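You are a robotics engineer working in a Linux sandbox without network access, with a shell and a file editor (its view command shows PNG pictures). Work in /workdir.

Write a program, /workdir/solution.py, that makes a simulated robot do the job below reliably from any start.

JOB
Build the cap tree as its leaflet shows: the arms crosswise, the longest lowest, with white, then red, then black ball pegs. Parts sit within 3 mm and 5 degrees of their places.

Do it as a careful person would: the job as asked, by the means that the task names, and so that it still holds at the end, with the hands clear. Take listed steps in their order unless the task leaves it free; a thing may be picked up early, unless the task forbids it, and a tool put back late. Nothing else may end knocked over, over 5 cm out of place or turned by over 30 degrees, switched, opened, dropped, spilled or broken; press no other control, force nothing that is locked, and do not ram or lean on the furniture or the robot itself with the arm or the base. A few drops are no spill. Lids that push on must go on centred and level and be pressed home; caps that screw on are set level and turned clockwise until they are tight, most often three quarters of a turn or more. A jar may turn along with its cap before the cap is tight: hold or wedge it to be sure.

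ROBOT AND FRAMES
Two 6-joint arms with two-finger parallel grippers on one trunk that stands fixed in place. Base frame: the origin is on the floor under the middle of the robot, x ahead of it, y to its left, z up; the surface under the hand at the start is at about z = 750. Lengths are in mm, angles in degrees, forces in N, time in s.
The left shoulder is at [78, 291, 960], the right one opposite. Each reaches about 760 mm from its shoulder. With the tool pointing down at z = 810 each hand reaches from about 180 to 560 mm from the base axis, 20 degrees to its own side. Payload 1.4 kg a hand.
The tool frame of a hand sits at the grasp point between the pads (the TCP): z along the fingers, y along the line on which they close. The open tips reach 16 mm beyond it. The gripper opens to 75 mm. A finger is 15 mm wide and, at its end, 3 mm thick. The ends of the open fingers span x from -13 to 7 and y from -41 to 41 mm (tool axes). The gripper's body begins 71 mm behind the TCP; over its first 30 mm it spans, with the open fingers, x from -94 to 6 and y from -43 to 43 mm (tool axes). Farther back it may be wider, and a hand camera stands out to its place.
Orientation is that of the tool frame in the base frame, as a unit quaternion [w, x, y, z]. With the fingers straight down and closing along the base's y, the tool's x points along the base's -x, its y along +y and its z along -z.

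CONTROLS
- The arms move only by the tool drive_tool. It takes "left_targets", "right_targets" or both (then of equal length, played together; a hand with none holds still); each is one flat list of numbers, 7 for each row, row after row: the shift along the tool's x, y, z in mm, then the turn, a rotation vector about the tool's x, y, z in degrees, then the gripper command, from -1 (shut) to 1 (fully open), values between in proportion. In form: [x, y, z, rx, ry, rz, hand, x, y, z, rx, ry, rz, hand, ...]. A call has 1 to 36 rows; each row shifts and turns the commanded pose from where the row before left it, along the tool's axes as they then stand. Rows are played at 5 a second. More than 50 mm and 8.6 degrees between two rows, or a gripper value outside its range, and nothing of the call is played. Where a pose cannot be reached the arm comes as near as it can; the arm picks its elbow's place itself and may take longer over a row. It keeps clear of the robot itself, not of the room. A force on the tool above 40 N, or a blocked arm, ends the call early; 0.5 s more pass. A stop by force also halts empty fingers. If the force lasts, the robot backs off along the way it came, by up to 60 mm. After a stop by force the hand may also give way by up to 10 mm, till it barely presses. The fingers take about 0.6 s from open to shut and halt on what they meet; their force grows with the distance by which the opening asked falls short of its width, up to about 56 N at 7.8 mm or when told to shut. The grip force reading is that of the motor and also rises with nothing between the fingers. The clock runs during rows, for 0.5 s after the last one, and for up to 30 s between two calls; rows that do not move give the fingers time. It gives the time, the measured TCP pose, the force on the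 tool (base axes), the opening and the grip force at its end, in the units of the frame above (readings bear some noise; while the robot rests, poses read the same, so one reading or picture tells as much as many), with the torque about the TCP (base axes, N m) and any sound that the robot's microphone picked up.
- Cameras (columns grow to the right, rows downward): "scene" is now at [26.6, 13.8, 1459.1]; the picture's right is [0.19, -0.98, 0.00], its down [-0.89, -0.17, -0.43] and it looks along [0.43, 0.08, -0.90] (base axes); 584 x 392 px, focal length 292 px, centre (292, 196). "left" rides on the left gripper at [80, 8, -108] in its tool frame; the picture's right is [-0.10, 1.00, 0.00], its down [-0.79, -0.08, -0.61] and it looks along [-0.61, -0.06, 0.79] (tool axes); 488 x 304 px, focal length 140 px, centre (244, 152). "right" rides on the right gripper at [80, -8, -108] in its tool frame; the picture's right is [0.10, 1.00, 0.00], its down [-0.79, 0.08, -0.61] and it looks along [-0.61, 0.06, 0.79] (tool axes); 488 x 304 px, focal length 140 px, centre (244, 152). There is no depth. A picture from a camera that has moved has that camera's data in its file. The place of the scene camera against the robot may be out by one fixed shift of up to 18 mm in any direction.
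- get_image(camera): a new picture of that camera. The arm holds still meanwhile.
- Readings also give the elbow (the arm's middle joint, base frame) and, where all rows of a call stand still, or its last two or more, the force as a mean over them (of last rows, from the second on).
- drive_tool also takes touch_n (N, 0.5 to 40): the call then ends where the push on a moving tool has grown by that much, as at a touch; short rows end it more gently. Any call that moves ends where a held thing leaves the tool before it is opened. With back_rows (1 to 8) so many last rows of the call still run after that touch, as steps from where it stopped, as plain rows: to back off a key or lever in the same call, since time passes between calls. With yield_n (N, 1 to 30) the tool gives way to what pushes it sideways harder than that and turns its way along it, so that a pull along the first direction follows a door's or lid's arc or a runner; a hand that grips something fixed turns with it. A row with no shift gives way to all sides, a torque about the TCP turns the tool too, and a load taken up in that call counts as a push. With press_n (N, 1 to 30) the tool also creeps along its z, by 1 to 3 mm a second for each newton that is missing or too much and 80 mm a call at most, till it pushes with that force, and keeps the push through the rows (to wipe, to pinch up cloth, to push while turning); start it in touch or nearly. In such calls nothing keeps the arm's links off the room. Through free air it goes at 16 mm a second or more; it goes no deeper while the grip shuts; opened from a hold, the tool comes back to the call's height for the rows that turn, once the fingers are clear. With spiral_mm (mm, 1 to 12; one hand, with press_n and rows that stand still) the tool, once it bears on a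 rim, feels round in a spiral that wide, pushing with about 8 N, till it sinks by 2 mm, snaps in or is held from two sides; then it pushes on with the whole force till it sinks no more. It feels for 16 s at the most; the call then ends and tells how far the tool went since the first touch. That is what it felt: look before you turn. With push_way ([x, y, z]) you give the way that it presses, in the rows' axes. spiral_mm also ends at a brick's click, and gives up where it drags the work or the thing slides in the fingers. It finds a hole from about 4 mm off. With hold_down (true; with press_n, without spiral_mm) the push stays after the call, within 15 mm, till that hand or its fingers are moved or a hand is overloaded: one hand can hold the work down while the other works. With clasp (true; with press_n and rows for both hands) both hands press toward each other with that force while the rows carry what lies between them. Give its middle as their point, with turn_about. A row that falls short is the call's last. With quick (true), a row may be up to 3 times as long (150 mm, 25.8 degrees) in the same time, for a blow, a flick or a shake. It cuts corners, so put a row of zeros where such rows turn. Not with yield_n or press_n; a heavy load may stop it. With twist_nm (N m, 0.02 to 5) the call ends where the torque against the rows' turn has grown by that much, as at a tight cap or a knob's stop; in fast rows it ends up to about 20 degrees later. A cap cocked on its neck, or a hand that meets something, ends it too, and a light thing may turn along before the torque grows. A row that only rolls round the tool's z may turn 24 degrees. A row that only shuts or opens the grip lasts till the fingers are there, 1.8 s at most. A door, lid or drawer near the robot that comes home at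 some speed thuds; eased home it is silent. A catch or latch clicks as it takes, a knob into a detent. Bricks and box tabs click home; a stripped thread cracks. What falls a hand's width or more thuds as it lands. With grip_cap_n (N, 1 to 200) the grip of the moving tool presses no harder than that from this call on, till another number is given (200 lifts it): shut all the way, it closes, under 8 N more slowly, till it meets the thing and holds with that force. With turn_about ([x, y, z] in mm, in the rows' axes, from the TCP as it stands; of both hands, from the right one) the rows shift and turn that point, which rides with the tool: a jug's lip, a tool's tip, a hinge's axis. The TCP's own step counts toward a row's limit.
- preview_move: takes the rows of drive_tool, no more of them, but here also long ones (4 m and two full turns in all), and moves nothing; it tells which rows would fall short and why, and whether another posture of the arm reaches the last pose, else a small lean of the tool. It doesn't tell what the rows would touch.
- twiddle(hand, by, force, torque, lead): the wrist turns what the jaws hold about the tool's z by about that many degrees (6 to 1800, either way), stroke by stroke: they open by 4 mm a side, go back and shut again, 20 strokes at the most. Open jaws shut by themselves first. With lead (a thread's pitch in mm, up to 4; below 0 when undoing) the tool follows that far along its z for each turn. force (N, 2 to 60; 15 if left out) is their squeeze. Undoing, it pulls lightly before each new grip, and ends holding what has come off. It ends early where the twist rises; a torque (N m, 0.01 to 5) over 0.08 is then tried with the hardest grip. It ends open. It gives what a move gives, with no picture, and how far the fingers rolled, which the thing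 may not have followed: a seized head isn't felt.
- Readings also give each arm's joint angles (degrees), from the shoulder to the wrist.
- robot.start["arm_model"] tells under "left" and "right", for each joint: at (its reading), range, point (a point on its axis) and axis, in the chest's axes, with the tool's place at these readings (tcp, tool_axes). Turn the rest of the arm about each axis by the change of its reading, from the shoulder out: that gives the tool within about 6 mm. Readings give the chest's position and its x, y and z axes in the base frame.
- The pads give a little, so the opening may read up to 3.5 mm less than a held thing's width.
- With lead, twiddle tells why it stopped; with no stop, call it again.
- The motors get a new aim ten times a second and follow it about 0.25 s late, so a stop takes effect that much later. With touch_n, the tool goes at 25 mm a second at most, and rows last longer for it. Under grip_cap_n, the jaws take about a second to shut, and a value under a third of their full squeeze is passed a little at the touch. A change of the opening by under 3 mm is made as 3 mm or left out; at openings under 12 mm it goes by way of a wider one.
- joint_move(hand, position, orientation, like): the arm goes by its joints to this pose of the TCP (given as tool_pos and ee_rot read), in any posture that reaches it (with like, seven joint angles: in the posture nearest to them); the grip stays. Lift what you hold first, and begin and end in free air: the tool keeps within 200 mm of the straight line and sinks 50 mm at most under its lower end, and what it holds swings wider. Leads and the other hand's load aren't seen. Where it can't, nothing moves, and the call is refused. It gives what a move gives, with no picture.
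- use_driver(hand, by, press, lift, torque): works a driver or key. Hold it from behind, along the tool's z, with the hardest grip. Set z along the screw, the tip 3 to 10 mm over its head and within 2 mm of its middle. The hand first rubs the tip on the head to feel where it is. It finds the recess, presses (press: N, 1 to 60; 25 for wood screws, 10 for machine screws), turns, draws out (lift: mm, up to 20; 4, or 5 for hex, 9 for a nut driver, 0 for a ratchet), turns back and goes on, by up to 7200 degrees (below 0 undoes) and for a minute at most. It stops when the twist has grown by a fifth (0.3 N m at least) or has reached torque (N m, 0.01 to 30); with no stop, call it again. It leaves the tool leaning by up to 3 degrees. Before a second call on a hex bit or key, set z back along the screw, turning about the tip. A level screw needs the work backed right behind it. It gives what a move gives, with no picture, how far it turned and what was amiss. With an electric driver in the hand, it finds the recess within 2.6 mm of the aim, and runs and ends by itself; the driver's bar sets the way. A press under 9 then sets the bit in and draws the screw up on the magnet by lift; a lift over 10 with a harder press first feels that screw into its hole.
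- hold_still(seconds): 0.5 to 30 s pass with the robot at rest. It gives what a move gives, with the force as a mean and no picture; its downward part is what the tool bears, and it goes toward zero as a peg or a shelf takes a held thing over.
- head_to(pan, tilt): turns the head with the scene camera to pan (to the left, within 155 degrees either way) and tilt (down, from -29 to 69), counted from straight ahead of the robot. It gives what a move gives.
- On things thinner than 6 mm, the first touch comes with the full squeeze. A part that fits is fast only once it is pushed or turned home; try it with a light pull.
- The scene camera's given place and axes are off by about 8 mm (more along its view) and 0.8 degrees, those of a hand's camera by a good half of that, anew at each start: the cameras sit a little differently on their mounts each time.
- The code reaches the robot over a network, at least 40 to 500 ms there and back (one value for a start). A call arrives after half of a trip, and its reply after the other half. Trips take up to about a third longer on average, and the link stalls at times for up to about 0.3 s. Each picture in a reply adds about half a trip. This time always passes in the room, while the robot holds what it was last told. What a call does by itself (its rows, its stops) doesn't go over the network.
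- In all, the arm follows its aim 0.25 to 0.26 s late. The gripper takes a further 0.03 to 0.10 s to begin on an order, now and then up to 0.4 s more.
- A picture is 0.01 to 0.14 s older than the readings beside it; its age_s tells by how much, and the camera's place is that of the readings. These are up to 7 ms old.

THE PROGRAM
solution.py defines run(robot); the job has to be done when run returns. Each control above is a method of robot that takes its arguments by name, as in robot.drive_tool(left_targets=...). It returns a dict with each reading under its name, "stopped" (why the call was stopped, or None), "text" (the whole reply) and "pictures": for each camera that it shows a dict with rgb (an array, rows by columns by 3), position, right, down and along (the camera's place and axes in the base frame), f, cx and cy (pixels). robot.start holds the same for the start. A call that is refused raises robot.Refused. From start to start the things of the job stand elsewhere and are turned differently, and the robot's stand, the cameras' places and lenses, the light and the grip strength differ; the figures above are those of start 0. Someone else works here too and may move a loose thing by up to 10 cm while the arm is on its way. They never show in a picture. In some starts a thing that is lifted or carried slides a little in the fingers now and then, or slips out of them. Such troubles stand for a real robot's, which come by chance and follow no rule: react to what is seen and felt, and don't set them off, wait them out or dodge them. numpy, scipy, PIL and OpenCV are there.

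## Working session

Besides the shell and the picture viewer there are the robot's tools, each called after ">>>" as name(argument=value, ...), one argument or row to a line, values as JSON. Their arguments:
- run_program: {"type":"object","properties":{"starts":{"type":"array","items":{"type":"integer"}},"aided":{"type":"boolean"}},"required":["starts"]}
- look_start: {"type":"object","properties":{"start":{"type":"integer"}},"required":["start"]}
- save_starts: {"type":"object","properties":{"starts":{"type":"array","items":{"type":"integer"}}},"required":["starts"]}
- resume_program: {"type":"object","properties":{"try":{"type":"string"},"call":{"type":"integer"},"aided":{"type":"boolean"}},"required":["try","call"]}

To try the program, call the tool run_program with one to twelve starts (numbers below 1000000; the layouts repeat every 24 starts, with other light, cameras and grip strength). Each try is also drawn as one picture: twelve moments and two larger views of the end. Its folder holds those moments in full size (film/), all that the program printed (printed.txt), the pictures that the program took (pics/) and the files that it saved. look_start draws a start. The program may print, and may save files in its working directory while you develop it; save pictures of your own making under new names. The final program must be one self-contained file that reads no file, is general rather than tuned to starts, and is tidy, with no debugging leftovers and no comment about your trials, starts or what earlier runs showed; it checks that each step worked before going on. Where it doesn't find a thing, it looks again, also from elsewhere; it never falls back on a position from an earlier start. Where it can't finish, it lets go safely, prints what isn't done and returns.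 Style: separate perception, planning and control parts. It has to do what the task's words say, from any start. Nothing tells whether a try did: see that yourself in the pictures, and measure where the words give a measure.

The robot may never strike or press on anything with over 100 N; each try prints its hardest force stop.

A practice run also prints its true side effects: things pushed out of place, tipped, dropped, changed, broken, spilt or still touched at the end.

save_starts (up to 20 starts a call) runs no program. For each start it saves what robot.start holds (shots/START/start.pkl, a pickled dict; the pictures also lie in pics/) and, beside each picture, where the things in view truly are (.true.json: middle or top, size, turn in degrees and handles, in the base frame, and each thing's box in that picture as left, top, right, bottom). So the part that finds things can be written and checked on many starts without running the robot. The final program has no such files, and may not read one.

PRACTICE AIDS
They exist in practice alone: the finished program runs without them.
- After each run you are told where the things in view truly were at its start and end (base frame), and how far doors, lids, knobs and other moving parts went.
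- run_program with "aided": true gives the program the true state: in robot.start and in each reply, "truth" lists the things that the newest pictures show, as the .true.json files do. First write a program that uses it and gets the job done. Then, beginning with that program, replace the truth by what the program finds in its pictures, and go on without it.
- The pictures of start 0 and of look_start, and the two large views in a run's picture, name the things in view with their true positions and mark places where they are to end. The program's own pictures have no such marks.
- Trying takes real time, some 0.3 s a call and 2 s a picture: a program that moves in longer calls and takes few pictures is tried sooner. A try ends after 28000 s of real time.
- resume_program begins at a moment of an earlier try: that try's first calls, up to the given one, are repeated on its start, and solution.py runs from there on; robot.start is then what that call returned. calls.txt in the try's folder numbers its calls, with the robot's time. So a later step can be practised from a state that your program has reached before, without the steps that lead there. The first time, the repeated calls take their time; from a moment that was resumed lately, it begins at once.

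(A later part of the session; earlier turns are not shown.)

>>> run_program(
  starts=[29,14,2,6,18,20,21,22,23,16],
  aided=true,
)

```text
start 29: the program ran to its end; ended at 1071 s after 645 calls; force stops 0; side effects: none; picture: runs/020_start29/film.png
truly, at the start (base frame, mm): tree foot middle [340.0, 63.0, 819.0], turned 91.0 degrees; long arm middle [362.0, 280.0, 765.0], turned 0.0 degrees; ball peg middle [238.0, -95.0, 790.0], turned -90.0 degrees; ball peg middle [376.0, -369.0, 766.0], turned -149.0 degrees; trunk block middle [578.0, -76.0, 767.0], turned 27.0 degrees; medium arm middle [388.0, 432.0, 757.0], turned 4.0 degrees; ball peg middle [382.0, -95.0, 790.0], turned -90.0 degrees; ball peg middle [217.0, -229.0, 788.0], turned 114.0 degrees; trunk block middle [277.0, -234.0, 810.0], turned -8.0 degrees; short arm middle [362.0, 215.0, 765.0], turned 0.0 degrees; ball peg middle [459.0, -101.0, 788.0], turned 115.0 degrees; ball peg middle [310.0, -95.0, 790.0], turned -90.0 degrees; tree top middle [447.0, -197.0, 796.0], turned 62.0 degrees; cap tree board middle [363.0, 70.0, 761.0], turned -90.0 degrees; cap brush middle [459.0, -378.0, 766.0], turned -62.0 degrees
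truly, at the end (base frame, mm): tree foot middle [340.0, 63.0, 819.0], turned 91.0 degrees; long arm middle [340.0, 63.0, 855.0], turned 3.0 degrees; ball peg middle [196.0, 56.0, 879.0], turned -116.0 degrees; ball peg middle [484.0, 71.0, 879.0], turned -142.0 degrees; trunk block middle [340.0, 63.0, 1000.0], turned -88.0 degrees; medium arm middle [339.0, 63.0, 941.0], turned -87.0 degrees; ball peg middle [346.0, -50.0, 965.0], turned -101.0 degrees; ball peg middle [332.0, 177.0, 965.0], turned 144.0 degrees; trunk block middle [340.0, 63.0, 914.0], turned -87.0 degrees; short arm middle [340.0, 63.0, 1027.0], turned 1.0 degrees; ball peg middle [256.0, 62.0, 1051.0], turned 73.0 degrees; ball peg middle [424.0, 64.0, 1051.0], turned -133.0 degrees; tree top middle [340.0, 63.0, 1072.0], turned 2.0 degrees; box lid middle [513.0, 558.0, 850.0], turned -88.0 degrees; cap brush middle [459.0, -378.0, 766.0], turned -62.0 degrees; baseball cap middle [544.0, 555.0, 824.0], its own corners [[415.0, 634.0, 788.0], [415.0, 491.0, 777.0], [623.0, 480.0, 810.0], [620.0, 616.0, 832.0]], 71% lying open
truly, parts that move: lint roller roll turns from 0 (shut) to 360 (open) degrees: 0 at the start, 0 to 0 on the way, 0 at the end
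Misplaced: something has been moved.
Misplaced: the medium arm is not where it was.
Misplaced: the medium arm is not where it was.
Trouble: the left hand met something.
Trouble: the left hand met something.
Trouble: the red peg is hidden from the right camera.
The cap tree is built.
pics 170 t 1414

start 14: the program ran to its end; ended at 1088 s after 784 calls; force stops 0; side effects: none; picture: runs/020_start14/film.png
truly, at the start (base frame, mm): tree foot middle [519.0, 78.0, 819.0], turned 91.0 degrees; long arm middle [463.0, 285.0, 765.0], turned 1.0 degrees; ball peg middle [344.0, -92.0, 790.0], turned -89.0 degrees; ball peg middle [417.0, -166.0, 790.0], turned -89.0 degrees; trunk block middle [689.0, 109.0, 793.0], turned -95.0 degrees; medium arm middle [450.0, 378.0, 765.0], turned 13.0 degrees; ball peg middle [424.0, -241.0, 780.0], turned -48.0 degrees; ball peg middle [314.0, -224.0, 788.0], turned 30.0 degrees; trunk block middle [567.0, -104.0, 810.0], turned -53.0 degrees; short arm middle [464.0, 220.0, 765.0], turned 1.0 degrees; ball peg middle [513.0, -241.0, 780.0], turned 96.0 degrees; ball peg middle [416.0, -91.0, 790.0], turned -89.0 degrees; tree top middle [575.0, -276.0, 772.0], turned 62.0 degrees; box lid middle [613.0, 558.0, 850.0], turned -88.0 degrees; lint roller roll middle [572.0, -557.0, 776.0], turned to 0.0 degrees (shut 0.0, open 360.0); cap brush middle [559.0, -378.0, 766.0], turned -62.0 degrees
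truly, at the end (base frame, mm): tree foot middle [519.0, 78.0, 819.0], turned 91.0 degrees; long arm middle [519.0, 78.0, 855.0], turned 2.0 degrees; ball peg middle [663.0, 82.0, 879.0], turned -39.0 degrees; ball peg middle [375.0, 74.0, 879.0], turned -15.0 degrees; trunk block middle [519.0, 78.0, 1000.0], turned -88.0 degrees; medium arm middle [519.0, 78.0, 941.0], turned -88.0 degrees; ball peg middle [524.0, -35.0, 965.0], turned -43.0 degrees; ball peg middle [516.0, 192.0, 965.0], turned 144.0 degrees; trunk block middle [519.0, 78.0, 914.0], turned -88.0 degrees; short arm middle [519.0, 78.0, 1027.0], turned 4.0 degrees; ball peg middle [603.0, 84.0, 1051.0], turned -62.0 degrees; ball peg middle [436.0, 72.0, 1051.0], turned -133.0 degrees; tree top middle [520.0, 78.0, 1072.0], turned -176.0 degrees; cap brush middle [564.0, -390.0, 766.0], turned -67.0 degrees; box lid middle [613.0, 558.0, 850.0], turned -88.0 degrees; lint roller roll middle [572.0, -557.0, 776.0], turned to 0.0 degrees (shut 0.0, open 360.0)
truly, parts that move: lint roller roll turns from 0 (shut) to 360 (open) degrees: 0 at the start, 0 to 0 on the way, 0 at the end
Trouble: the left hand does not reach that far.
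The cap tree is built.
pics 193 t 1483

start 2: the program ran to its end; ended at 1330 s after 817 calls; force stops 0; side effects: none; picture: runs/020_start2/film.png
truly, at the start (base frame, mm): tree foot middle [487.0, 66.0, 819.0], turned -91.0 degrees; long arm middle [471.0, 276.0, 765.0], turned -1.0 degrees; ball peg middle [286.0, -246.0, 780.0], turned -98.0 degrees; ball peg middle [585.0, -137.0, 788.0], turned 58.0 degrees; trunk block middle [632.0, 96.0, 810.0], turned 142.0 degrees; medium arm middle [472.0, 341.0, 765.0], turned -1.0 degrees; ball peg middle [484.0, -99.0, 790.0], turned -91.0 degrees; ball peg middle [339.0, -172.0, 790.0], turned -91.0 degrees; trunk block middle [421.0, -319.0, 767.0], turned -174.0 degrees; short arm middle [470.0, 211.0, 765.0], turned -1.0 degrees; ball peg middle [524.0, -192.0, 788.0], turned 178.0 degrees; ball peg middle [368.0, -257.0, 780.0], turned 74.0 degrees; tree top middle [597.0, -231.0, 796.0], turned 133.0 degrees; cap tree board middle [467.0, 66.0, 761.0], turned -91.0 degrees; lint roller roll middle [572.0, -557.0, 776.0], turned to 0.0 degrees (shut 0.0, open 360.0); cap brush middle [559.0, -378.0, 766.0], turned -62.0 degrees
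truly, at the end (base frame, mm): tree foot middle [487.0, 66.0, 819.0], turned -91.0 degrees; long arm middle [487.0, 66.0, 855.0], turned -3.0 degrees; ball peg middle [631.0, 59.0, 879.0], turned -52.0 degrees; ball peg middle [344.0, 72.0, 879.0], turned 36.0 degrees; trunk block middle [487.0, 66.0, 1000.0], turned 88.0 degrees; medium arm middle [488.0, 66.0, 941.0], turned -91.0 degrees; ball peg middle [486.0, -48.0, 965.0], turned -158.0 degrees; ball peg middle [490.0, 179.0, 965.0], turned -73.0 degrees; trunk block middle [487.0, 65.0, 914.0], turned -2.0 degrees; short arm middle [487.0, 66.0, 1027.0], turned -1.0 degrees; ball peg middle [403.0, 68.0, 1051.0], turned -92.0 degrees; ball peg middle [571.0, 64.0, 1051.0], turned 80.0 degrees; tree top middle [487.0, 66.0, 1072.0], turned -91.0 degrees; cap brush middle [559.0, -378.0, 766.0], turned -62.0 degrees; box lid middle [613.0, 558.0, 850.0], turned -88.0 degrees; lint roller roll middle [572.0, -557.0, 776.0], turned to 0.0 degrees (shut 0.0, open 360.0)
truly, parts that move: lint roller roll turns from 0 (shut) to 360 (open) degrees: 0 at the start, 0 to 0 on the way, 0 at the end
Trouble: the white peg does not go into its seat.
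Shifted: the top lies otherwise than thought.
Shifted: the top lies otherwise than thought.
Trouble: the right arm met something on its way.
Misplaced: the top slipped out of the fingers.
Misplaced: no way to bring the top to its place.
Misplaced: not found: short arm.
Misplaced: not found: short arm.
Misplaced: not found: black peg.
The cap tree is built.
pics 211 t 1712

start 6: the program ran to its end; ended at 718 s after 467 calls; force stops 0; side effects: none; picture: runs/020_start6/film.png
truly, at the start (base frame, mm): tree foot middle [485.0, 20.0, 819.0], turned -90.0 degrees; long arm middle [465.0, 230.0, 765.0], turned 0.0 degrees; ball peg middle [610.0, -185.0, 788.0], turned 15.0 degrees; ball peg middle [412.0, -220.0, 790.0], turned -90.0 degrees; trunk block middle [614.0, 32.0, 810.0], turned -173.0 degrees; medium arm middle [465.0, 295.0, 765.0], turned 0.0 degrees; ball peg middle [512.0, -297.0, 780.0], turned 52.0 degrees; ball peg middle [548.0, -202.0, 788.0], turned -174.0 degrees; trunk block middle [530.0, -141.0, 810.0], turned -100.0 degrees; short arm middle [465.0, 165.0, 765.0], turned 0.0 degrees; ball peg middle [399.0, -272.0, 788.0], turned -94.0 degrees; ball peg middle [295.0, -308.0, 780.0], turned -3.0 degrees; tree top middle [569.0, -330.0, 772.0], turned -22.0 degrees; cap tree board middle [465.0, 20.0, 761.0], turned -90.0 degrees; box lid middle [613.0, 508.0, 850.0], turned -88.0 degrees; baseball cap middle [622.0, 514.0, 799.0], its own corners [[473.0, 580.0, 765.0], [483.0, 430.0, 763.0], [693.0, 438.0, 765.0], [750.0, 607.0, 812.0]], 68% lying open
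truly, at the end (base frame, mm): tree foot middle [485.0, 20.0, 819.0], turned -90.0 degrees; long arm middle [485.0, 20.0, 855.0], turned 0.0 degrees; ball peg middle [341.0, 20.0, 879.0], turned -148.0 degrees; trunk block middle [485.0, 20.0, 1000.0], turned 179.0 degrees; medium arm middle [485.0, 20.0, 941.0], turned -88.0 degrees; ball peg middle [488.0, -94.0, 965.0], turned 120.0 degrees; ball peg middle [482.0, 134.0, 965.0], turned -131.0 degrees; trunk block middle [485.0, 20.0, 914.0], turned -180.0 degrees; short arm middle [485.0, 20.0, 1027.0], turned -2.0 degrees; ball peg middle [401.0, 22.0, 1051.0], turned 24.0 degrees; ball peg middle [569.0, 17.0, 1051.0], turned 24.0 degrees; tree top middle [485.0, 19.0, 1072.0], turned 89.0 degrees; cap brush middle [556.0, -431.0, 766.0], turned -56.0 degrees; box lid middle [613.0, 508.0, 850.0], turned -88.0 degrees; baseball cap middle [622.0, 514.0, 799.0], its own corners [[473.0, 580.0, 765.0], [483.0, 430.0, 763.0], [693.0, 438.0, 765.0], [750.0, 607.0, 812.0]], 68% lying open; baseball cap middle [619.0, 514.0, 796.0], its own corners [[483.0, 586.0, 756.0], [489.0, 432.0, 756.0], [697.0, 453.0, 764.0], [698.0, 588.0, 766.0]], 70% lying open
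truly, parts that move: lint roller roll turns from 0 (shut) to 360 (open) degrees: 0 at the start, 0 to 0 on the way, 0 at the end
The cap tree is built.
pics 121 t 973

start 18: the program ran to its end; ended at 994 s after 635 calls; force stops 0; side effects: tree arm long is still touched; picture: runs/020_start18/film.png
truly, at the start (base frame, mm): tree foot middle [296.0, 96.0, 819.0], turned 98.0 degrees; long arm middle [365.0, 330.0, 765.0], turned 0.0 degrees; ball peg middle [251.0, -181.0, 788.0], turned 63.0 degrees; ball peg middle [412.0, -183.0, 788.0], turned 97.0 degrees; trunk block middle [487.0, 201.0, 810.0], turned 88.0 degrees; medium arm middle [365.0, 395.0, 765.0], turned 0.0 degrees; ball peg middle [384.0, -45.0, 790.0], turned -90.0 degrees; ball peg middle [203.0, -42.0, 788.0], turned 19.0 degrees; trunk block middle [346.0, -185.0, 810.0], turned 72.0 degrees; short arm middle [365.0, 265.0, 765.0], turned 0.0 degrees; ball peg middle [384.0, -120.0, 790.0], turned -90.0 degrees; ball peg middle [487.0, -67.0, 788.0], turned -116.0 degrees; tree top middle [478.0, -141.0, 796.0], turned -114.0 degrees; cap tree board middle [365.0, 120.0, 761.0], turned -90.0 degrees; cap brush middle [459.0, -328.0, 766.0], turned -62.0 degrees; cap tree leaflet middle [690.0, 194.0, 883.0], turned -84.0 degrees
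truly, at the end (base frame, mm): tree foot middle [297.0, 96.0, 819.0], turned 98.0 degrees; long arm middle [297.0, 96.0, 857.0], turned 8.0 degrees; ball peg middle [440.0, 115.0, 875.0], turned 95.0 degrees; ball peg middle [155.0, 77.0, 888.0], turned 168.0 degrees; trunk block middle [299.0, 96.0, 916.0], turned 8.0 degrees; medium arm middle [300.0, 96.0, 943.0], turned -82.0 degrees; ball peg middle [285.0, 209.0, 968.0], turned -165.0 degrees; ball peg middle [317.0, -17.0, 967.0], turned 102.0 degrees; trunk block middle [302.0, 96.0, 1002.0], turned 100.0 degrees; short arm middle [304.0, 96.0, 1029.0], turned 11.0 degrees; ball peg middle [223.0, 79.0, 1057.0], turned -149.0 degrees; ball peg middle [387.0, 112.0, 1050.0], turned -110.0 degrees; tree top middle [305.0, 96.0, 1074.0], turned -79.0 degrees; lint roller roll middle [472.0, -507.0, 776.0], turned to 0.0 degrees (shut 0.0, open 360.0); cap brush middle [460.0, -329.0, 766.0], turned -62.0 degrees; lint roller middle [465.0, -558.0, 776.0], turned 82.0 degrees
truly, parts that move: lint roller roll turns from 0 (shut) to 360 (open) degrees: 0 at the start, 0 to 0 on the way, 0 at the end
Trouble: the white peg does not sit right.
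Trouble: the right hand met something.
Trouble: the white peg is not seen in the hand.
Misplaced: the white peg did not stay where it was put.
Shifted: the block lies otherwise than thought.
Trouble: the red peg is hidden from the left camera.
Trouble: the red peg is hidden from the left camera.
Misplaced: the red peg is not where it was.
Trouble: the red peg is hidden from the right camera.
Trouble: the red peg is hidden from the left camera.
The cap tree is built.
pics 172 t 2644

start 20: the program ran to its end; ended at 730 s after 535 calls; force stops 0; side effects: none; picture: runs/020_start20/film.png
truly, at the start (base frame, mm): tree foot middle [389.0, -27.0, 819.0], turned -90.0 degrees; long arm middle [369.0, 183.0, 765.0], turned 0.0 degrees; ball peg middle [243.0, -192.0, 790.0], turned -90.0 degrees; ball peg middle [315.0, -267.0, 790.0], turned -90.0 degrees; trunk block middle [537.0, -96.0, 810.0], turned -135.0 degrees; medium arm middle [388.0, 268.0, 765.0], turned 173.0 degrees; ball peg middle [453.0, -241.0, 788.0], turned 92.0 degrees; ball peg middle [240.0, -466.0, 766.0], turned -175.0 degrees; trunk block middle [375.0, -334.0, 810.0], turned 27.0 degrees; short arm middle [369.0, 118.0, 765.0], turned 0.0 degrees; ball peg middle [305.0, -347.0, 780.0], turned -90.0 degrees; ball peg middle [315.0, -192.0, 790.0], turned -90.0 degrees; tree top middle [510.0, -311.0, 796.0], turned -50.0 degrees; cap tree board middle [369.0, -27.0, 761.0], turned -90.0 degrees; cap brush middle [459.0, -478.0, 766.0], turned -62.0 degrees; cap tree leaflet middle [687.0, 57.0, 883.0], turned -88.0 degrees
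truly, at the end (base frame, mm): tree foot middle [388.0, -27.0, 819.0], turned -90.0 degrees; long arm middle [389.0, -27.0, 855.0], turned -1.0 degrees; ball peg middle [245.0, -26.0, 879.0], turned 141.0 degrees; ball peg middle [533.0, -29.0, 879.0], turned 1.0 degrees; trunk block middle [388.0, -27.0, 914.0], turned -180.0 degrees; medium arm middle [388.0, -27.0, 941.0], turned 91.0 degrees; ball peg middle [389.0, -141.0, 965.0], turned 4.0 degrees; ball peg middle [387.0, 88.0, 965.0], turned 136.0 degrees; trunk block middle [388.0, -27.0, 1000.0], turned 90.0 degrees; short arm middle [388.0, -27.0, 1027.0], turned 0.0 degrees; ball peg middle [304.0, -27.0, 1051.0], turned 40.0 degrees; ball peg middle [472.0, -28.0, 1051.0], turned -21.0 degrees; tree top middle [388.0, -27.0, 1072.0], turned 0.0 degrees; box lid middle [513.0, 458.0, 850.0], turned -88.0 degrees; cap brush middle [459.0, -478.0, 766.0], turned -62.0 degrees; baseball cap middle [522.0, 464.0, 799.0], its own corners [[373.0, 530.0, 765.0], [383.0, 380.0, 763.0], [593.0, 388.0, 765.0], [650.0, 557.0, 812.0]], 68% lying open
truly, parts that move: lint roller roll turns from 0 (shut) to 360 (open) degrees: 0 at the start, 0 to 0 on the way, 0 at the end
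The cap tree is built.
pics 137 t 1011

start 21: the program ran to its end; ended at 721 s after 503 calls; force stops 0; side effects: none; picture: runs/020_start21/film.png
truly, at the start (base frame, mm): tree foot middle [343.0, 12.0, 819.0], turned 75.0 degrees; long arm middle [415.0, 230.0, 765.0], turned 0.0 degrees; ball peg middle [234.0, -190.0, 780.0], turned 138.0 degrees; ball peg middle [345.0, -303.0, 780.0], turned -4.0 degrees; trunk block middle [522.0, -21.0, 810.0], turned -138.0 degrees; medium arm middle [362.0, 307.0, 765.0], turned 3.0 degrees; ball peg middle [434.0, -145.0, 790.0], turned -90.0 degrees; ball peg middle [406.0, -487.0, 766.0], turned 14.0 degrees; trunk block middle [580.0, -184.0, 810.0], turned -117.0 degrees; short arm middle [415.0, 165.0, 765.0], turned 0.0 degrees; ball peg middle [503.0, -272.0, 788.0], turned 21.0 degrees; ball peg middle [262.0, -283.0, 788.0], turned 59.0 degrees; tree top middle [570.0, -246.0, 796.0], turned 179.0 degrees; cap tree board middle [415.0, 20.0, 761.0], turned -90.0 degrees; cap brush middle [509.0, -428.0, 766.0], turned -62.0 degrees
truly, at the end (base frame, mm): tree foot middle [343.0, 12.0, 819.0], turned 75.0 degrees; long arm middle [343.0, 12.0, 855.0], turned -105.0 degrees; ball peg middle [305.0, -127.0, 879.0], turned -7.0 degrees; ball peg middle [381.0, 151.0, 879.0], turned 91.0 degrees; trunk block middle [343.0, 12.0, 914.0], turned 165.0 degrees; medium arm middle [343.0, 11.0, 941.0], turned -15.0 degrees; ball peg middle [233.0, 40.0, 965.0], turned -161.0 degrees; ball peg middle [454.0, -17.0, 965.0], turned -1.0 degrees; trunk block middle [343.0, 11.0, 1000.0], turned -15.0 degrees; short arm middle [343.0, 11.0, 1027.0], turned 74.0 degrees; ball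 peg middle [321.0, -70.0, 1051.0], turned 50.0 degrees; ball peg middle [366.0, 92.0, 1051.0], turned 65.0 degrees; tree top middle [343.0, 11.0, 1072.0], turned 165.0 degrees; box lid middle [563.0, 508.0, 850.0], turned -88.0 degrees; cap brush middle [509.0, -428.0, 766.0], turned -62.0 degrees; baseball cap middle [572.0, 514.0, 799.0], its own corners [[423.0, 580.0, 765.0], [433.0, 430.0, 763.0], [643.0, 438.0, 765.0], [700.0, 607.0, 812.0]], 68% lying open
truly, parts that move: lint roller roll turns from 0 (shut) to 360 (open) degrees: 0 at the start, 0 to 0 on the way, 0 at the end
The cap tree is built.
pics 131 t 950

start 22: the program ran to its end; ended at 1095 s after 728 calls; force stops 0; side effects: none; picture: runs/020_start22/film.png
truly, at the start (base frame, mm): tree foot middle [435.0, 54.0, 819.0], turned 161.0 degrees; long arm middle [465.0, 280.0, 765.0], turned 0.0 degrees; ball peg middle [340.0, -95.0, 790.0], turned -90.0 degrees; ball peg middle [412.0, -170.0, 790.0], turned -90.0 degrees; trunk block middle [686.0, 102.0, 788.0], turned 23.0 degrees; medium arm middle [465.0, 345.0, 765.0], turned 0.0 degrees; ball peg middle [706.0, -177.0, 766.0], turned 74.0 degrees; ball peg middle [319.0, -220.0, 788.0], turned 55.0 degrees; trunk block middle [609.0, -106.0, 810.0], turned -163.0 degrees; short arm middle [465.0, 215.0, 765.0], turned 0.0 degrees; ball peg middle [415.0, -229.0, 788.0], turned -176.0 degrees; ball peg middle [468.0, -266.0, 766.0], turned 89.0 degrees; tree top middle [575.0, -278.0, 772.0], turned 175.0 degrees; cap tree board middle [465.0, 70.0, 761.0], turned -90.0 degrees; lint roller roll middle [572.0, -557.0, 776.0], turned to 0.0 degrees (shut 0.0, open 360.0); cap brush middle [560.0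, -382.0, 766.0], turned -61.0 degrees
truly, at the end (base frame, mm): tree foot middle [435.0, 54.0, 819.0], turned 161.0 degrees; long arm middle [435.0, 54.0, 855.0], turned -110.0 degrees; ball peg middle [485.0, 188.0, 879.0], turned 175.0 degrees; ball peg middle [385.0, -81.0, 879.0], turned -160.0 degrees; trunk block middle [435.0, 54.0, 1000.0], turned -19.0 degrees; medium arm middle [435.0, 54.0, 941.0], turned -20.0 degrees; ball peg middle [328.0, 93.0, 965.0], turned -116.0 degrees; ball peg middle [543.0, 15.0, 965.0], turned 142.0 degrees; trunk block middle [435.0, 54.0, 914.0], turned -109.0 degrees; short arm middle [435.0, 54.0, 1027.0], turned 71.0 degrees; ball peg middle [462.0, 134.0, 1051.0], turned -158.0 degrees; ball peg middle [409.0, -25.0, 1051.0], turned -130.0 degrees; tree top middle [435.0, 54.0, 1072.0], turned -109.0 degrees; cap brush middle [565.0, -382.0, 766.0], turned -58.0 degrees; box lid middle [613.0, 558.0, 850.0], turned -88.0 degrees; lint roller roll middle [572.0, -557.0, 776.0], turned to 0.0 degrees (shut 0.0, open 360.0)
truly, parts that move: lint roller roll turns from 0 (shut) to 360 (open) degrees: 0 at the start, 0 to 0 on the way, 0 at the end
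Trouble: the white peg does not go into its seat.
The cap tree is built.
pics 188 t 1526

start 23: the program ran to its end; ended at 900 s after 517 calls; force stops 0; side effects: none; picture: runs/020_start23/film.png
truly, at the start (base frame, mm): tree foot middle [363.0, 56.0, 819.0], turned -16.0 degrees; long arm middle [415.0, 280.0, 765.0], turned 0.0 degrees; ball peg middle [290.0, -95.0, 790.0], turned -90.0 degrees; ball peg middle [443.0, -248.0, 780.0], turned -153.0 degrees; trunk block middle [584.0, 21.0, 810.0], turned 172.0 degrees; medium arm middle [388.0, 370.0, 765.0], turned -19.0 degrees; ball peg middle [434.0, -95.0, 790.0], turned -90.0 degrees; ball peg middle [286.0, -217.0, 788.0], turned 116.0 degrees; trunk block middle [540.0, -130.0, 810.0], turned -90.0 degrees; short arm middle [415.0, 215.0, 765.0], turned 0.0 degrees; ball peg middle [488.0, -112.0, 788.0], turned -99.0 degrees; ball peg middle [362.0, -95.0, 790.0], turned -90.0 degrees; tree top middle [540.0, -205.0, 796.0], turned -90.0 degrees; cap tree board middle [415.0, 70.0, 761.0], turned -90.0 degrees; cap brush middle [509.0, -378.0, 766.0], turned -62.0 degrees
truly, at the end (base frame, mm): tree foot middle [363.0, 56.0, 819.0], turned -16.0 degrees; long arm middle [363.0, 56.0, 855.0], turned -17.0 degrees; ball peg middle [501.0, 15.0, 879.0], turned -80.0 degrees; ball peg middle [225.0, 97.0, 879.0], turned 48.0 degrees; trunk block middle [363.0, 56.0, 1000.0], turned 164.0 degrees; medium arm middle [363.0, 55.0, 941.0], turned 74.0 degrees; ball peg middle [332.0, -54.0, 965.0], turned -133.0 degrees; ball peg middle [394.0, 165.0, 965.0], turned 101.0 degrees; trunk block middle [363.0, 56.0, 914.0], turned -16.0 degrees; short arm middle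 [363.0, 56.0, 1027.0], turned -15.0 degrees; ball peg middle [282.0, 77.0, 1051.0], turned -43.0 degrees; ball peg middle [444.0, 34.0, 1051.0], turned -126.0 degrees; tree top middle [363.0, 56.0, 1072.0], turned -15.0 degrees; cap brush middle [509.0, -378.0, 766.0], turned -62.0 degrees; box lid middle [563.0, 558.0, 850.0], turned -88.0 degrees; lint roller roll middle [522.0, -557.0, 776.0], turned to 0.0 degrees (shut 0.0, open 360.0)
truly, parts that move: lint roller roll turns from 0 (shut) to 360 (open) degrees: 0 at the start, 0 to 0 on the way, 0 at the end
Trouble: the left hand met something.
Misplaced: the medium arm slipped out of the fingers.
Trouble: the left arm met something on its way.
Shifted: the top lies otherwise than thought.
The cap tree is built.
pics 138 t 1168

start 16: the program ran to its end; ended at 927 s after 751 calls; force stops 0; side effects: none; picture: runs/020_start16/film.png
truly, at the start (base frame, mm): tree foot middle [394.0, -12.0, 819.0], turned -91.0 degrees; long arm middle [415.0, 230.0, 765.0], turned 0.0 degrees; ball peg middle [290.0, -145.0, 790.0], turned -90.0 degrees; ball peg middle [380.0, -297.0, 780.0], turned -103.0 degrees; trunk block middle [569.0, 74.0, 810.0], turned -147.0 degrees; medium arm middle [415.0, 295.0, 765.0], turned 0.0 degrees; ball peg middle [564.0, -218.0, 788.0], turned -134.0 degrees; ball peg middle [433.0, -440.0, 766.0], turned -119.0 degrees; trunk block middle [507.0, -159.0, 810.0], turned 83.0 degrees; short arm middle [415.0, 165.0, 765.0], turned 0.0 degrees; ball peg middle [434.0, -220.0, 790.0], turned -90.0 degrees; ball peg middle [362.0, -145.0, 790.0], turned -90.0 degrees; tree top middle [317.0, -340.0, 772.0], turned -161.0 degrees; cap tree board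 middle [415.0, 20.0, 761.0], turned -90.0 degrees; cap brush middle [509.0, -428.0, 766.0], turned -62.0 degrees
truly, at the end (base frame, mm): tree foot middle [394.0, -12.0, 819.0], turned -91.0 degrees; long arm middle [394.0, -12.0, 855.0], turned -1.0 degrees; ball peg middle [539.0, -14.0, 879.0], turned -73.0 degrees; ball peg middle [251.0, -10.0, 879.0], turned -56.0 degrees; trunk block middle [395.0, -12.0, 1000.0], turned -92.0 degrees; medium arm middle [394.0, -12.0, 941.0], turned -92.0 degrees; ball peg middle [391.0, -126.0, 965.0], turned -141.0 degrees; ball peg middle [398.0, 102.0, 965.0], turned -168.0 degrees; trunk block middle [394.0, -12.0, 914.0], turned 179.0 degrees; short arm middle [395.0, -12.0, 1027.0], turned -1.0 degrees; ball peg middle [311.0, -11.0, 1051.0], turned -65.0 degrees; ball peg middle [479.0, -13.0, 1051.0], turned -37.0 degrees; tree top middle [395.0, -12.0, 1072.0], turned -91.0 degrees; box lid middle [563.0, 508.0, 850.0], turned -88.0 degrees; cap brush middle [512.0, -431.0, 766.0], turned -64.0 degrees; baseball cap middle [572.0, 514.0, 799.0], its own corners [[423.0, 580.0, 765.0], [433.0, 430.0, 763.0], [643.0, 438.0, 765.0], [700.0, 607.0, 812.0]], 68% lying open
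truly, parts that move: lint roller roll turns from 0 (shut) to 360 (open) degrees: 0 at the start, 0 to 0 on the way, 0 at the end
The cap tree is built.
pics 190 t 1340
```

View /workdir/runs/020_start18/film.png

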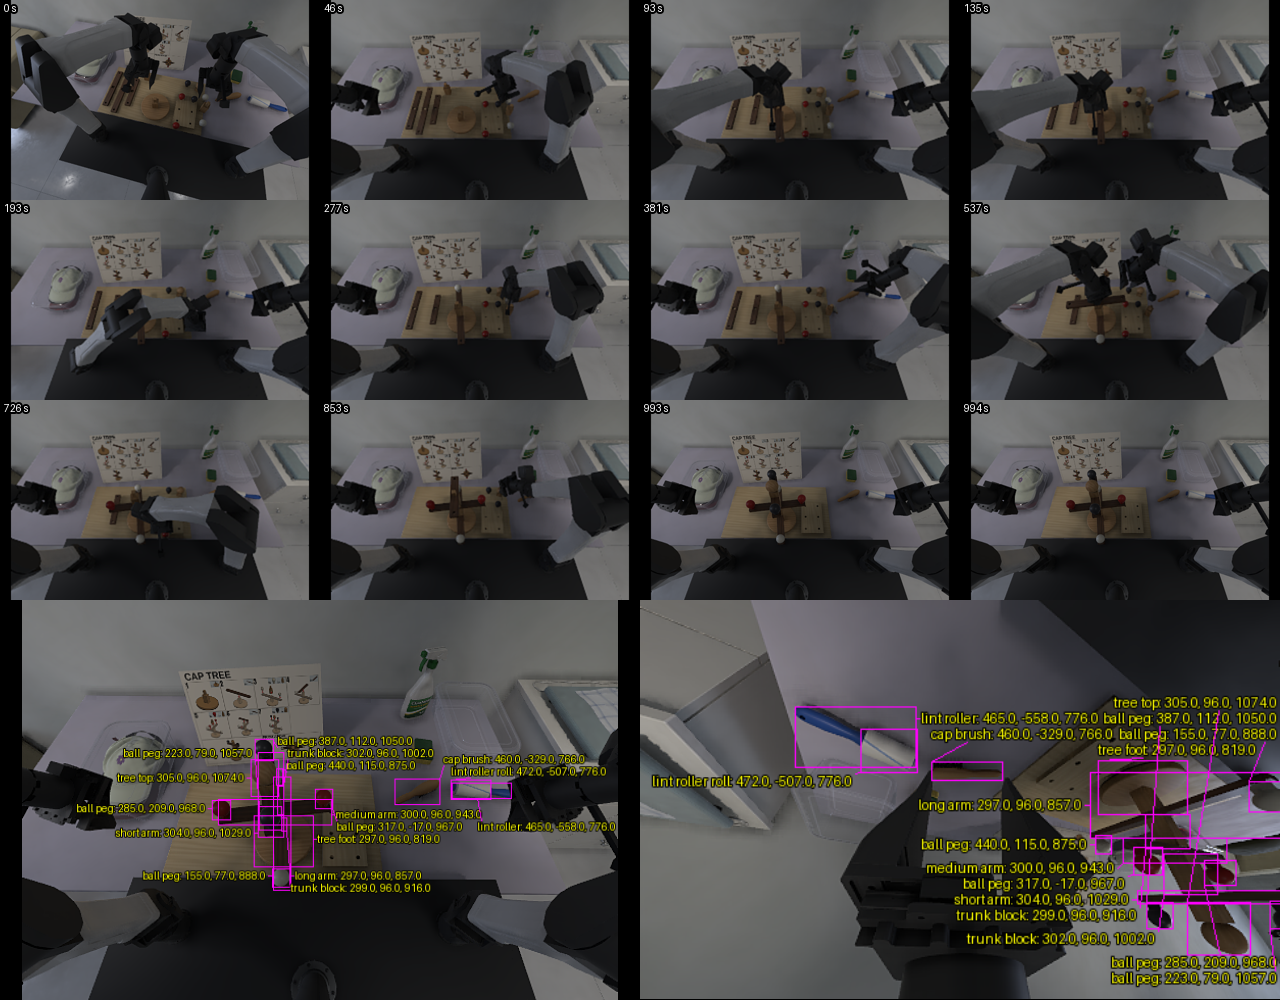

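```bash
cd /workdir && python3 sm.py 020 2>&1 | cut -c1-900
```

```text
020_start14 bb:l10.8S 
   [the left hand does not reach that far @13] bb:l13.2S la:l0.4 x C C bb:r3.6S bb:l0.1 wp:r0.0 x C C x x x x x x C C x x x x wp:l2.3 x C C ma:l2.6 bb:l1.7 x C C rp:r0.5 x C C x x x x x x C C rp:l0.5 x sa:l1.9 tt:r4.1 x C C bp:r13.7S bp:l9.8 bp:l0.5 x C C 
   TRUE yaw 0.6/0.5 1.0/0.9 3.1/2.8 tilt 0 unmatched 0 foot 0.1 | n=12 worst 4.8mm 2.8deg
020_start16 la:l0.2 x C C bb:r0.0 wp:l0.5 x C C x x x x x x C C wp:r0.0 x C C x x x x x x C C x x x x ma:l0.5 x C C bb:l0.1 rp:r1.1 x C C x x x x x x C C rp:r0.0 sa:l4.2 tt:r0.6 bp:r0.2 x C C x x x x bp:r3.8 
   TRUE yaw 0.2/0.2 -0.8/-0.5 0.3/-0.3 tilt 0 unmatched 0 foot -0.0 | n=12 worst 2.3mm 1.9deg
020_start18 la:l0.2 x C C x bb:l0.0 wp:l0.0 
   [the white peg does not sit right @36] wp:l0.0 wp:r0.2 x C C 
   [the right hand met something @53] wp:r3.4S 
   [the white peg is not seen in the hand @57] wp:r18.1S 
   [the white peg did not stay where it was put @60] wp:r37.5S wp:r0.8 ma:l0.8 x C C bb:r0.1 (re block here @93) 
   [the block lies otherwise than thought @93] bb:l0.1 rp:l0.4 
   [the red peg is hidden from the left camera @102] rp:l2.7 
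   [the red peg is hidden from the left camera @103] rp:r1.9 rp:r2.4 
   [the red peg is not where it was @112] rp:r3.7 
   [the red peg is hidden from the right camera @118] rp:l3.9 rp:l3.5 sa:l4.4 (re short arm @134) x C C tt:r0.5 x C C bp:r0.2 x C C bp:r3.9 
   TRUE yaw -0.4/-1.1 0.1/-1.0 3.4/2.0 tilt 2 unmatched 0 foot 0.7 | n=12 worst 7.8mm 2.3deg
020_start2 bb:l3.7S la:l0.3 x C C bb:r1.7 C C x C C wp:l1.7 x C C x x x x x x C C x x x x x x x 
   [the white peg does not go into its seat @71] wp:l8.5S x C C x x wp:l3.0 wp:r0.0 ma:l1.6 bb:l0.1 rp:l0.0 x C C rp:r1.5 sa:l2.0 tt:r1.5 (re top here @142) 
   [the top lies otherwise than thought @142] tt:r1.5 (re top here @143) 
   [the top lies otherwise than thought @143] tt:r1.5 
   [the right arm met something on its way @146] 
   [the top slipped out of the fingers @146] 
   [no way to bring the top to its place @151] <gone block [486.6  85.4 991.4] @156> 
   [not found: short arm @156] 
   [not found: short arm @161] 
   [not found: black peg @166] tt:r6.0S tt:l0.7 bp:r2.2 bp:l11.8 x C C x 
   TRUE yaw -1.6/-1.7 -0.0/0.6 -0.4/-0.6 tilt 0 unmatched 0 foot 1.1 | n=12 worst 5.3mm 1.8deg
020_start20 la:l0.3 bb:r1.2 wp:r0.0 x C C x x wp:r0.5 x C C x x ma:l6.8S ma:l0.7 bb:r0.0 rp:r0.0 x rp:r4.6S rp:r0.5 sa:l6.3 tt:r0.1 bp:r2.0 bp:r0.0 
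   TRUE yaw -0.6/-1.3 0.5/-0.4 -0.3/-0.9 tilt 0 unmatched 0 foot -0.1 | n=12 worst 4.2mm 1.3deg
020_start21 sa:r4.2S (re short arm @14) la:l0.3 (re long arm @20) C C bb:r0.0 wp:r0.1 wp:r0.4 x C C ma:l0.3 bb:r1.0 rp:r2.2 x C C rp:r0.0 x C C sa:r0.7 tt:r0.1 bp:l1.0 x C C bp:r0.0 
   TRUE yaw -0.3/0.5 0.5/0.9 -0.5/0.6 tilt 0 unmatched 0 foot -1.5 | n=12 worst 2.6mm 1.2deg
020_start22 sa:l5.7S la:l0.8 bb:r0.1 wp:r0.0 wp:l0.5 x C C x x x x x x C C x x x x x x x 
   [the white peg does not go into its seat @81] wp:l4.8S x C C wp:l1.0 ma:l0.7 x C C bb:l16.0S bb:l1.7 rp:r1.7 x C C rp:r8.4S rp:r1.8 x C C sa:r2.6 (re short arm @156) (re short arm @159) C C (re short arm @161) (re short arm @162) tt:r2.5 bp:l1.8 bp:r1.9 
   TRUE yaw -1.4/-1.1 -0.9/-1.1 0.6/0.9 tilt 0 unmatched 0 foot -0.3 | n=12 worst 4.8mm 2.2deg
020_start23 bb:l3.5S la:l0.2 bb:r0.0 wp:l0.0 x C C x wp:r0.0 x C C x x ma:l1.6 
   [the left hand met something @62] 
   [the medium arm slipped out of the fingers @62] 
   [the left arm met something on its way @62] ma:l3.5 bb:l0.0 rp:l0.1 rp:r0.3 sa:l5.4 tt:r0.5 (re top here @108) 
   [the top lies otherwise than thought @108] tt:r0.5 bp:r0.4 bp:r1.9 x C C 
   TRUE yaw -0.5/-0.4 0.2/0.0 1.1/1.2 tilt 0 unmatched 0 foot -0.8 | n=12 worst 2.6mm 1.2deg
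020_start29 sa:l4.6S 
   [something has been moved @13] <gone top [ 441.8 -211.3  798.4] @14> sa:l4.8S la:l1.3 bb:r0.0 wp:r0.0 wp:r2.8 x C C x x x x ma:l19.2S 
   [the medium arm is not where it was @67] ma:l23.7S 
   [the medium arm is not where it was @75] ma:l15.3 
   [the left hand met something @81] ma:l15.8 
   [the left hand met something @83] ma:l17.8 bb:r7.2S (re block here @94) (re block here @95) bb:r0.1 rp:r0.6 
   [the red peg is hidden from the right camera @106] rp:r1.2 x C C x rp:l1.0 x C C x x sa:l1.8 tt:r0.6 bp:r2.9 bp:r0.4 
   TRUE yaw 2.0/-0.1 2.5/0.9 -0.3/-1.9 tilt 0 unmatched 0 foot 1.9 | n=12 worst 4.2mm 1.9deg
020_start6 bb:l5.1S la:l1.2 bb:r0.2 wp:r3.0 wp:r0.0 ma:l3.2 bb:l0.4 rp:r2.7 rp:r0.0 sa:l2.4 x C C tt:r3.6 bp:r0.6 x C C bp:l9.2 
   TRUE yaw 0.2/-0.1 1.5/1.1 -1.7/-2.2 tilt 0 unmatched 0 foot -1.0 | n=12 worst 3.5mm 2.2deg
```

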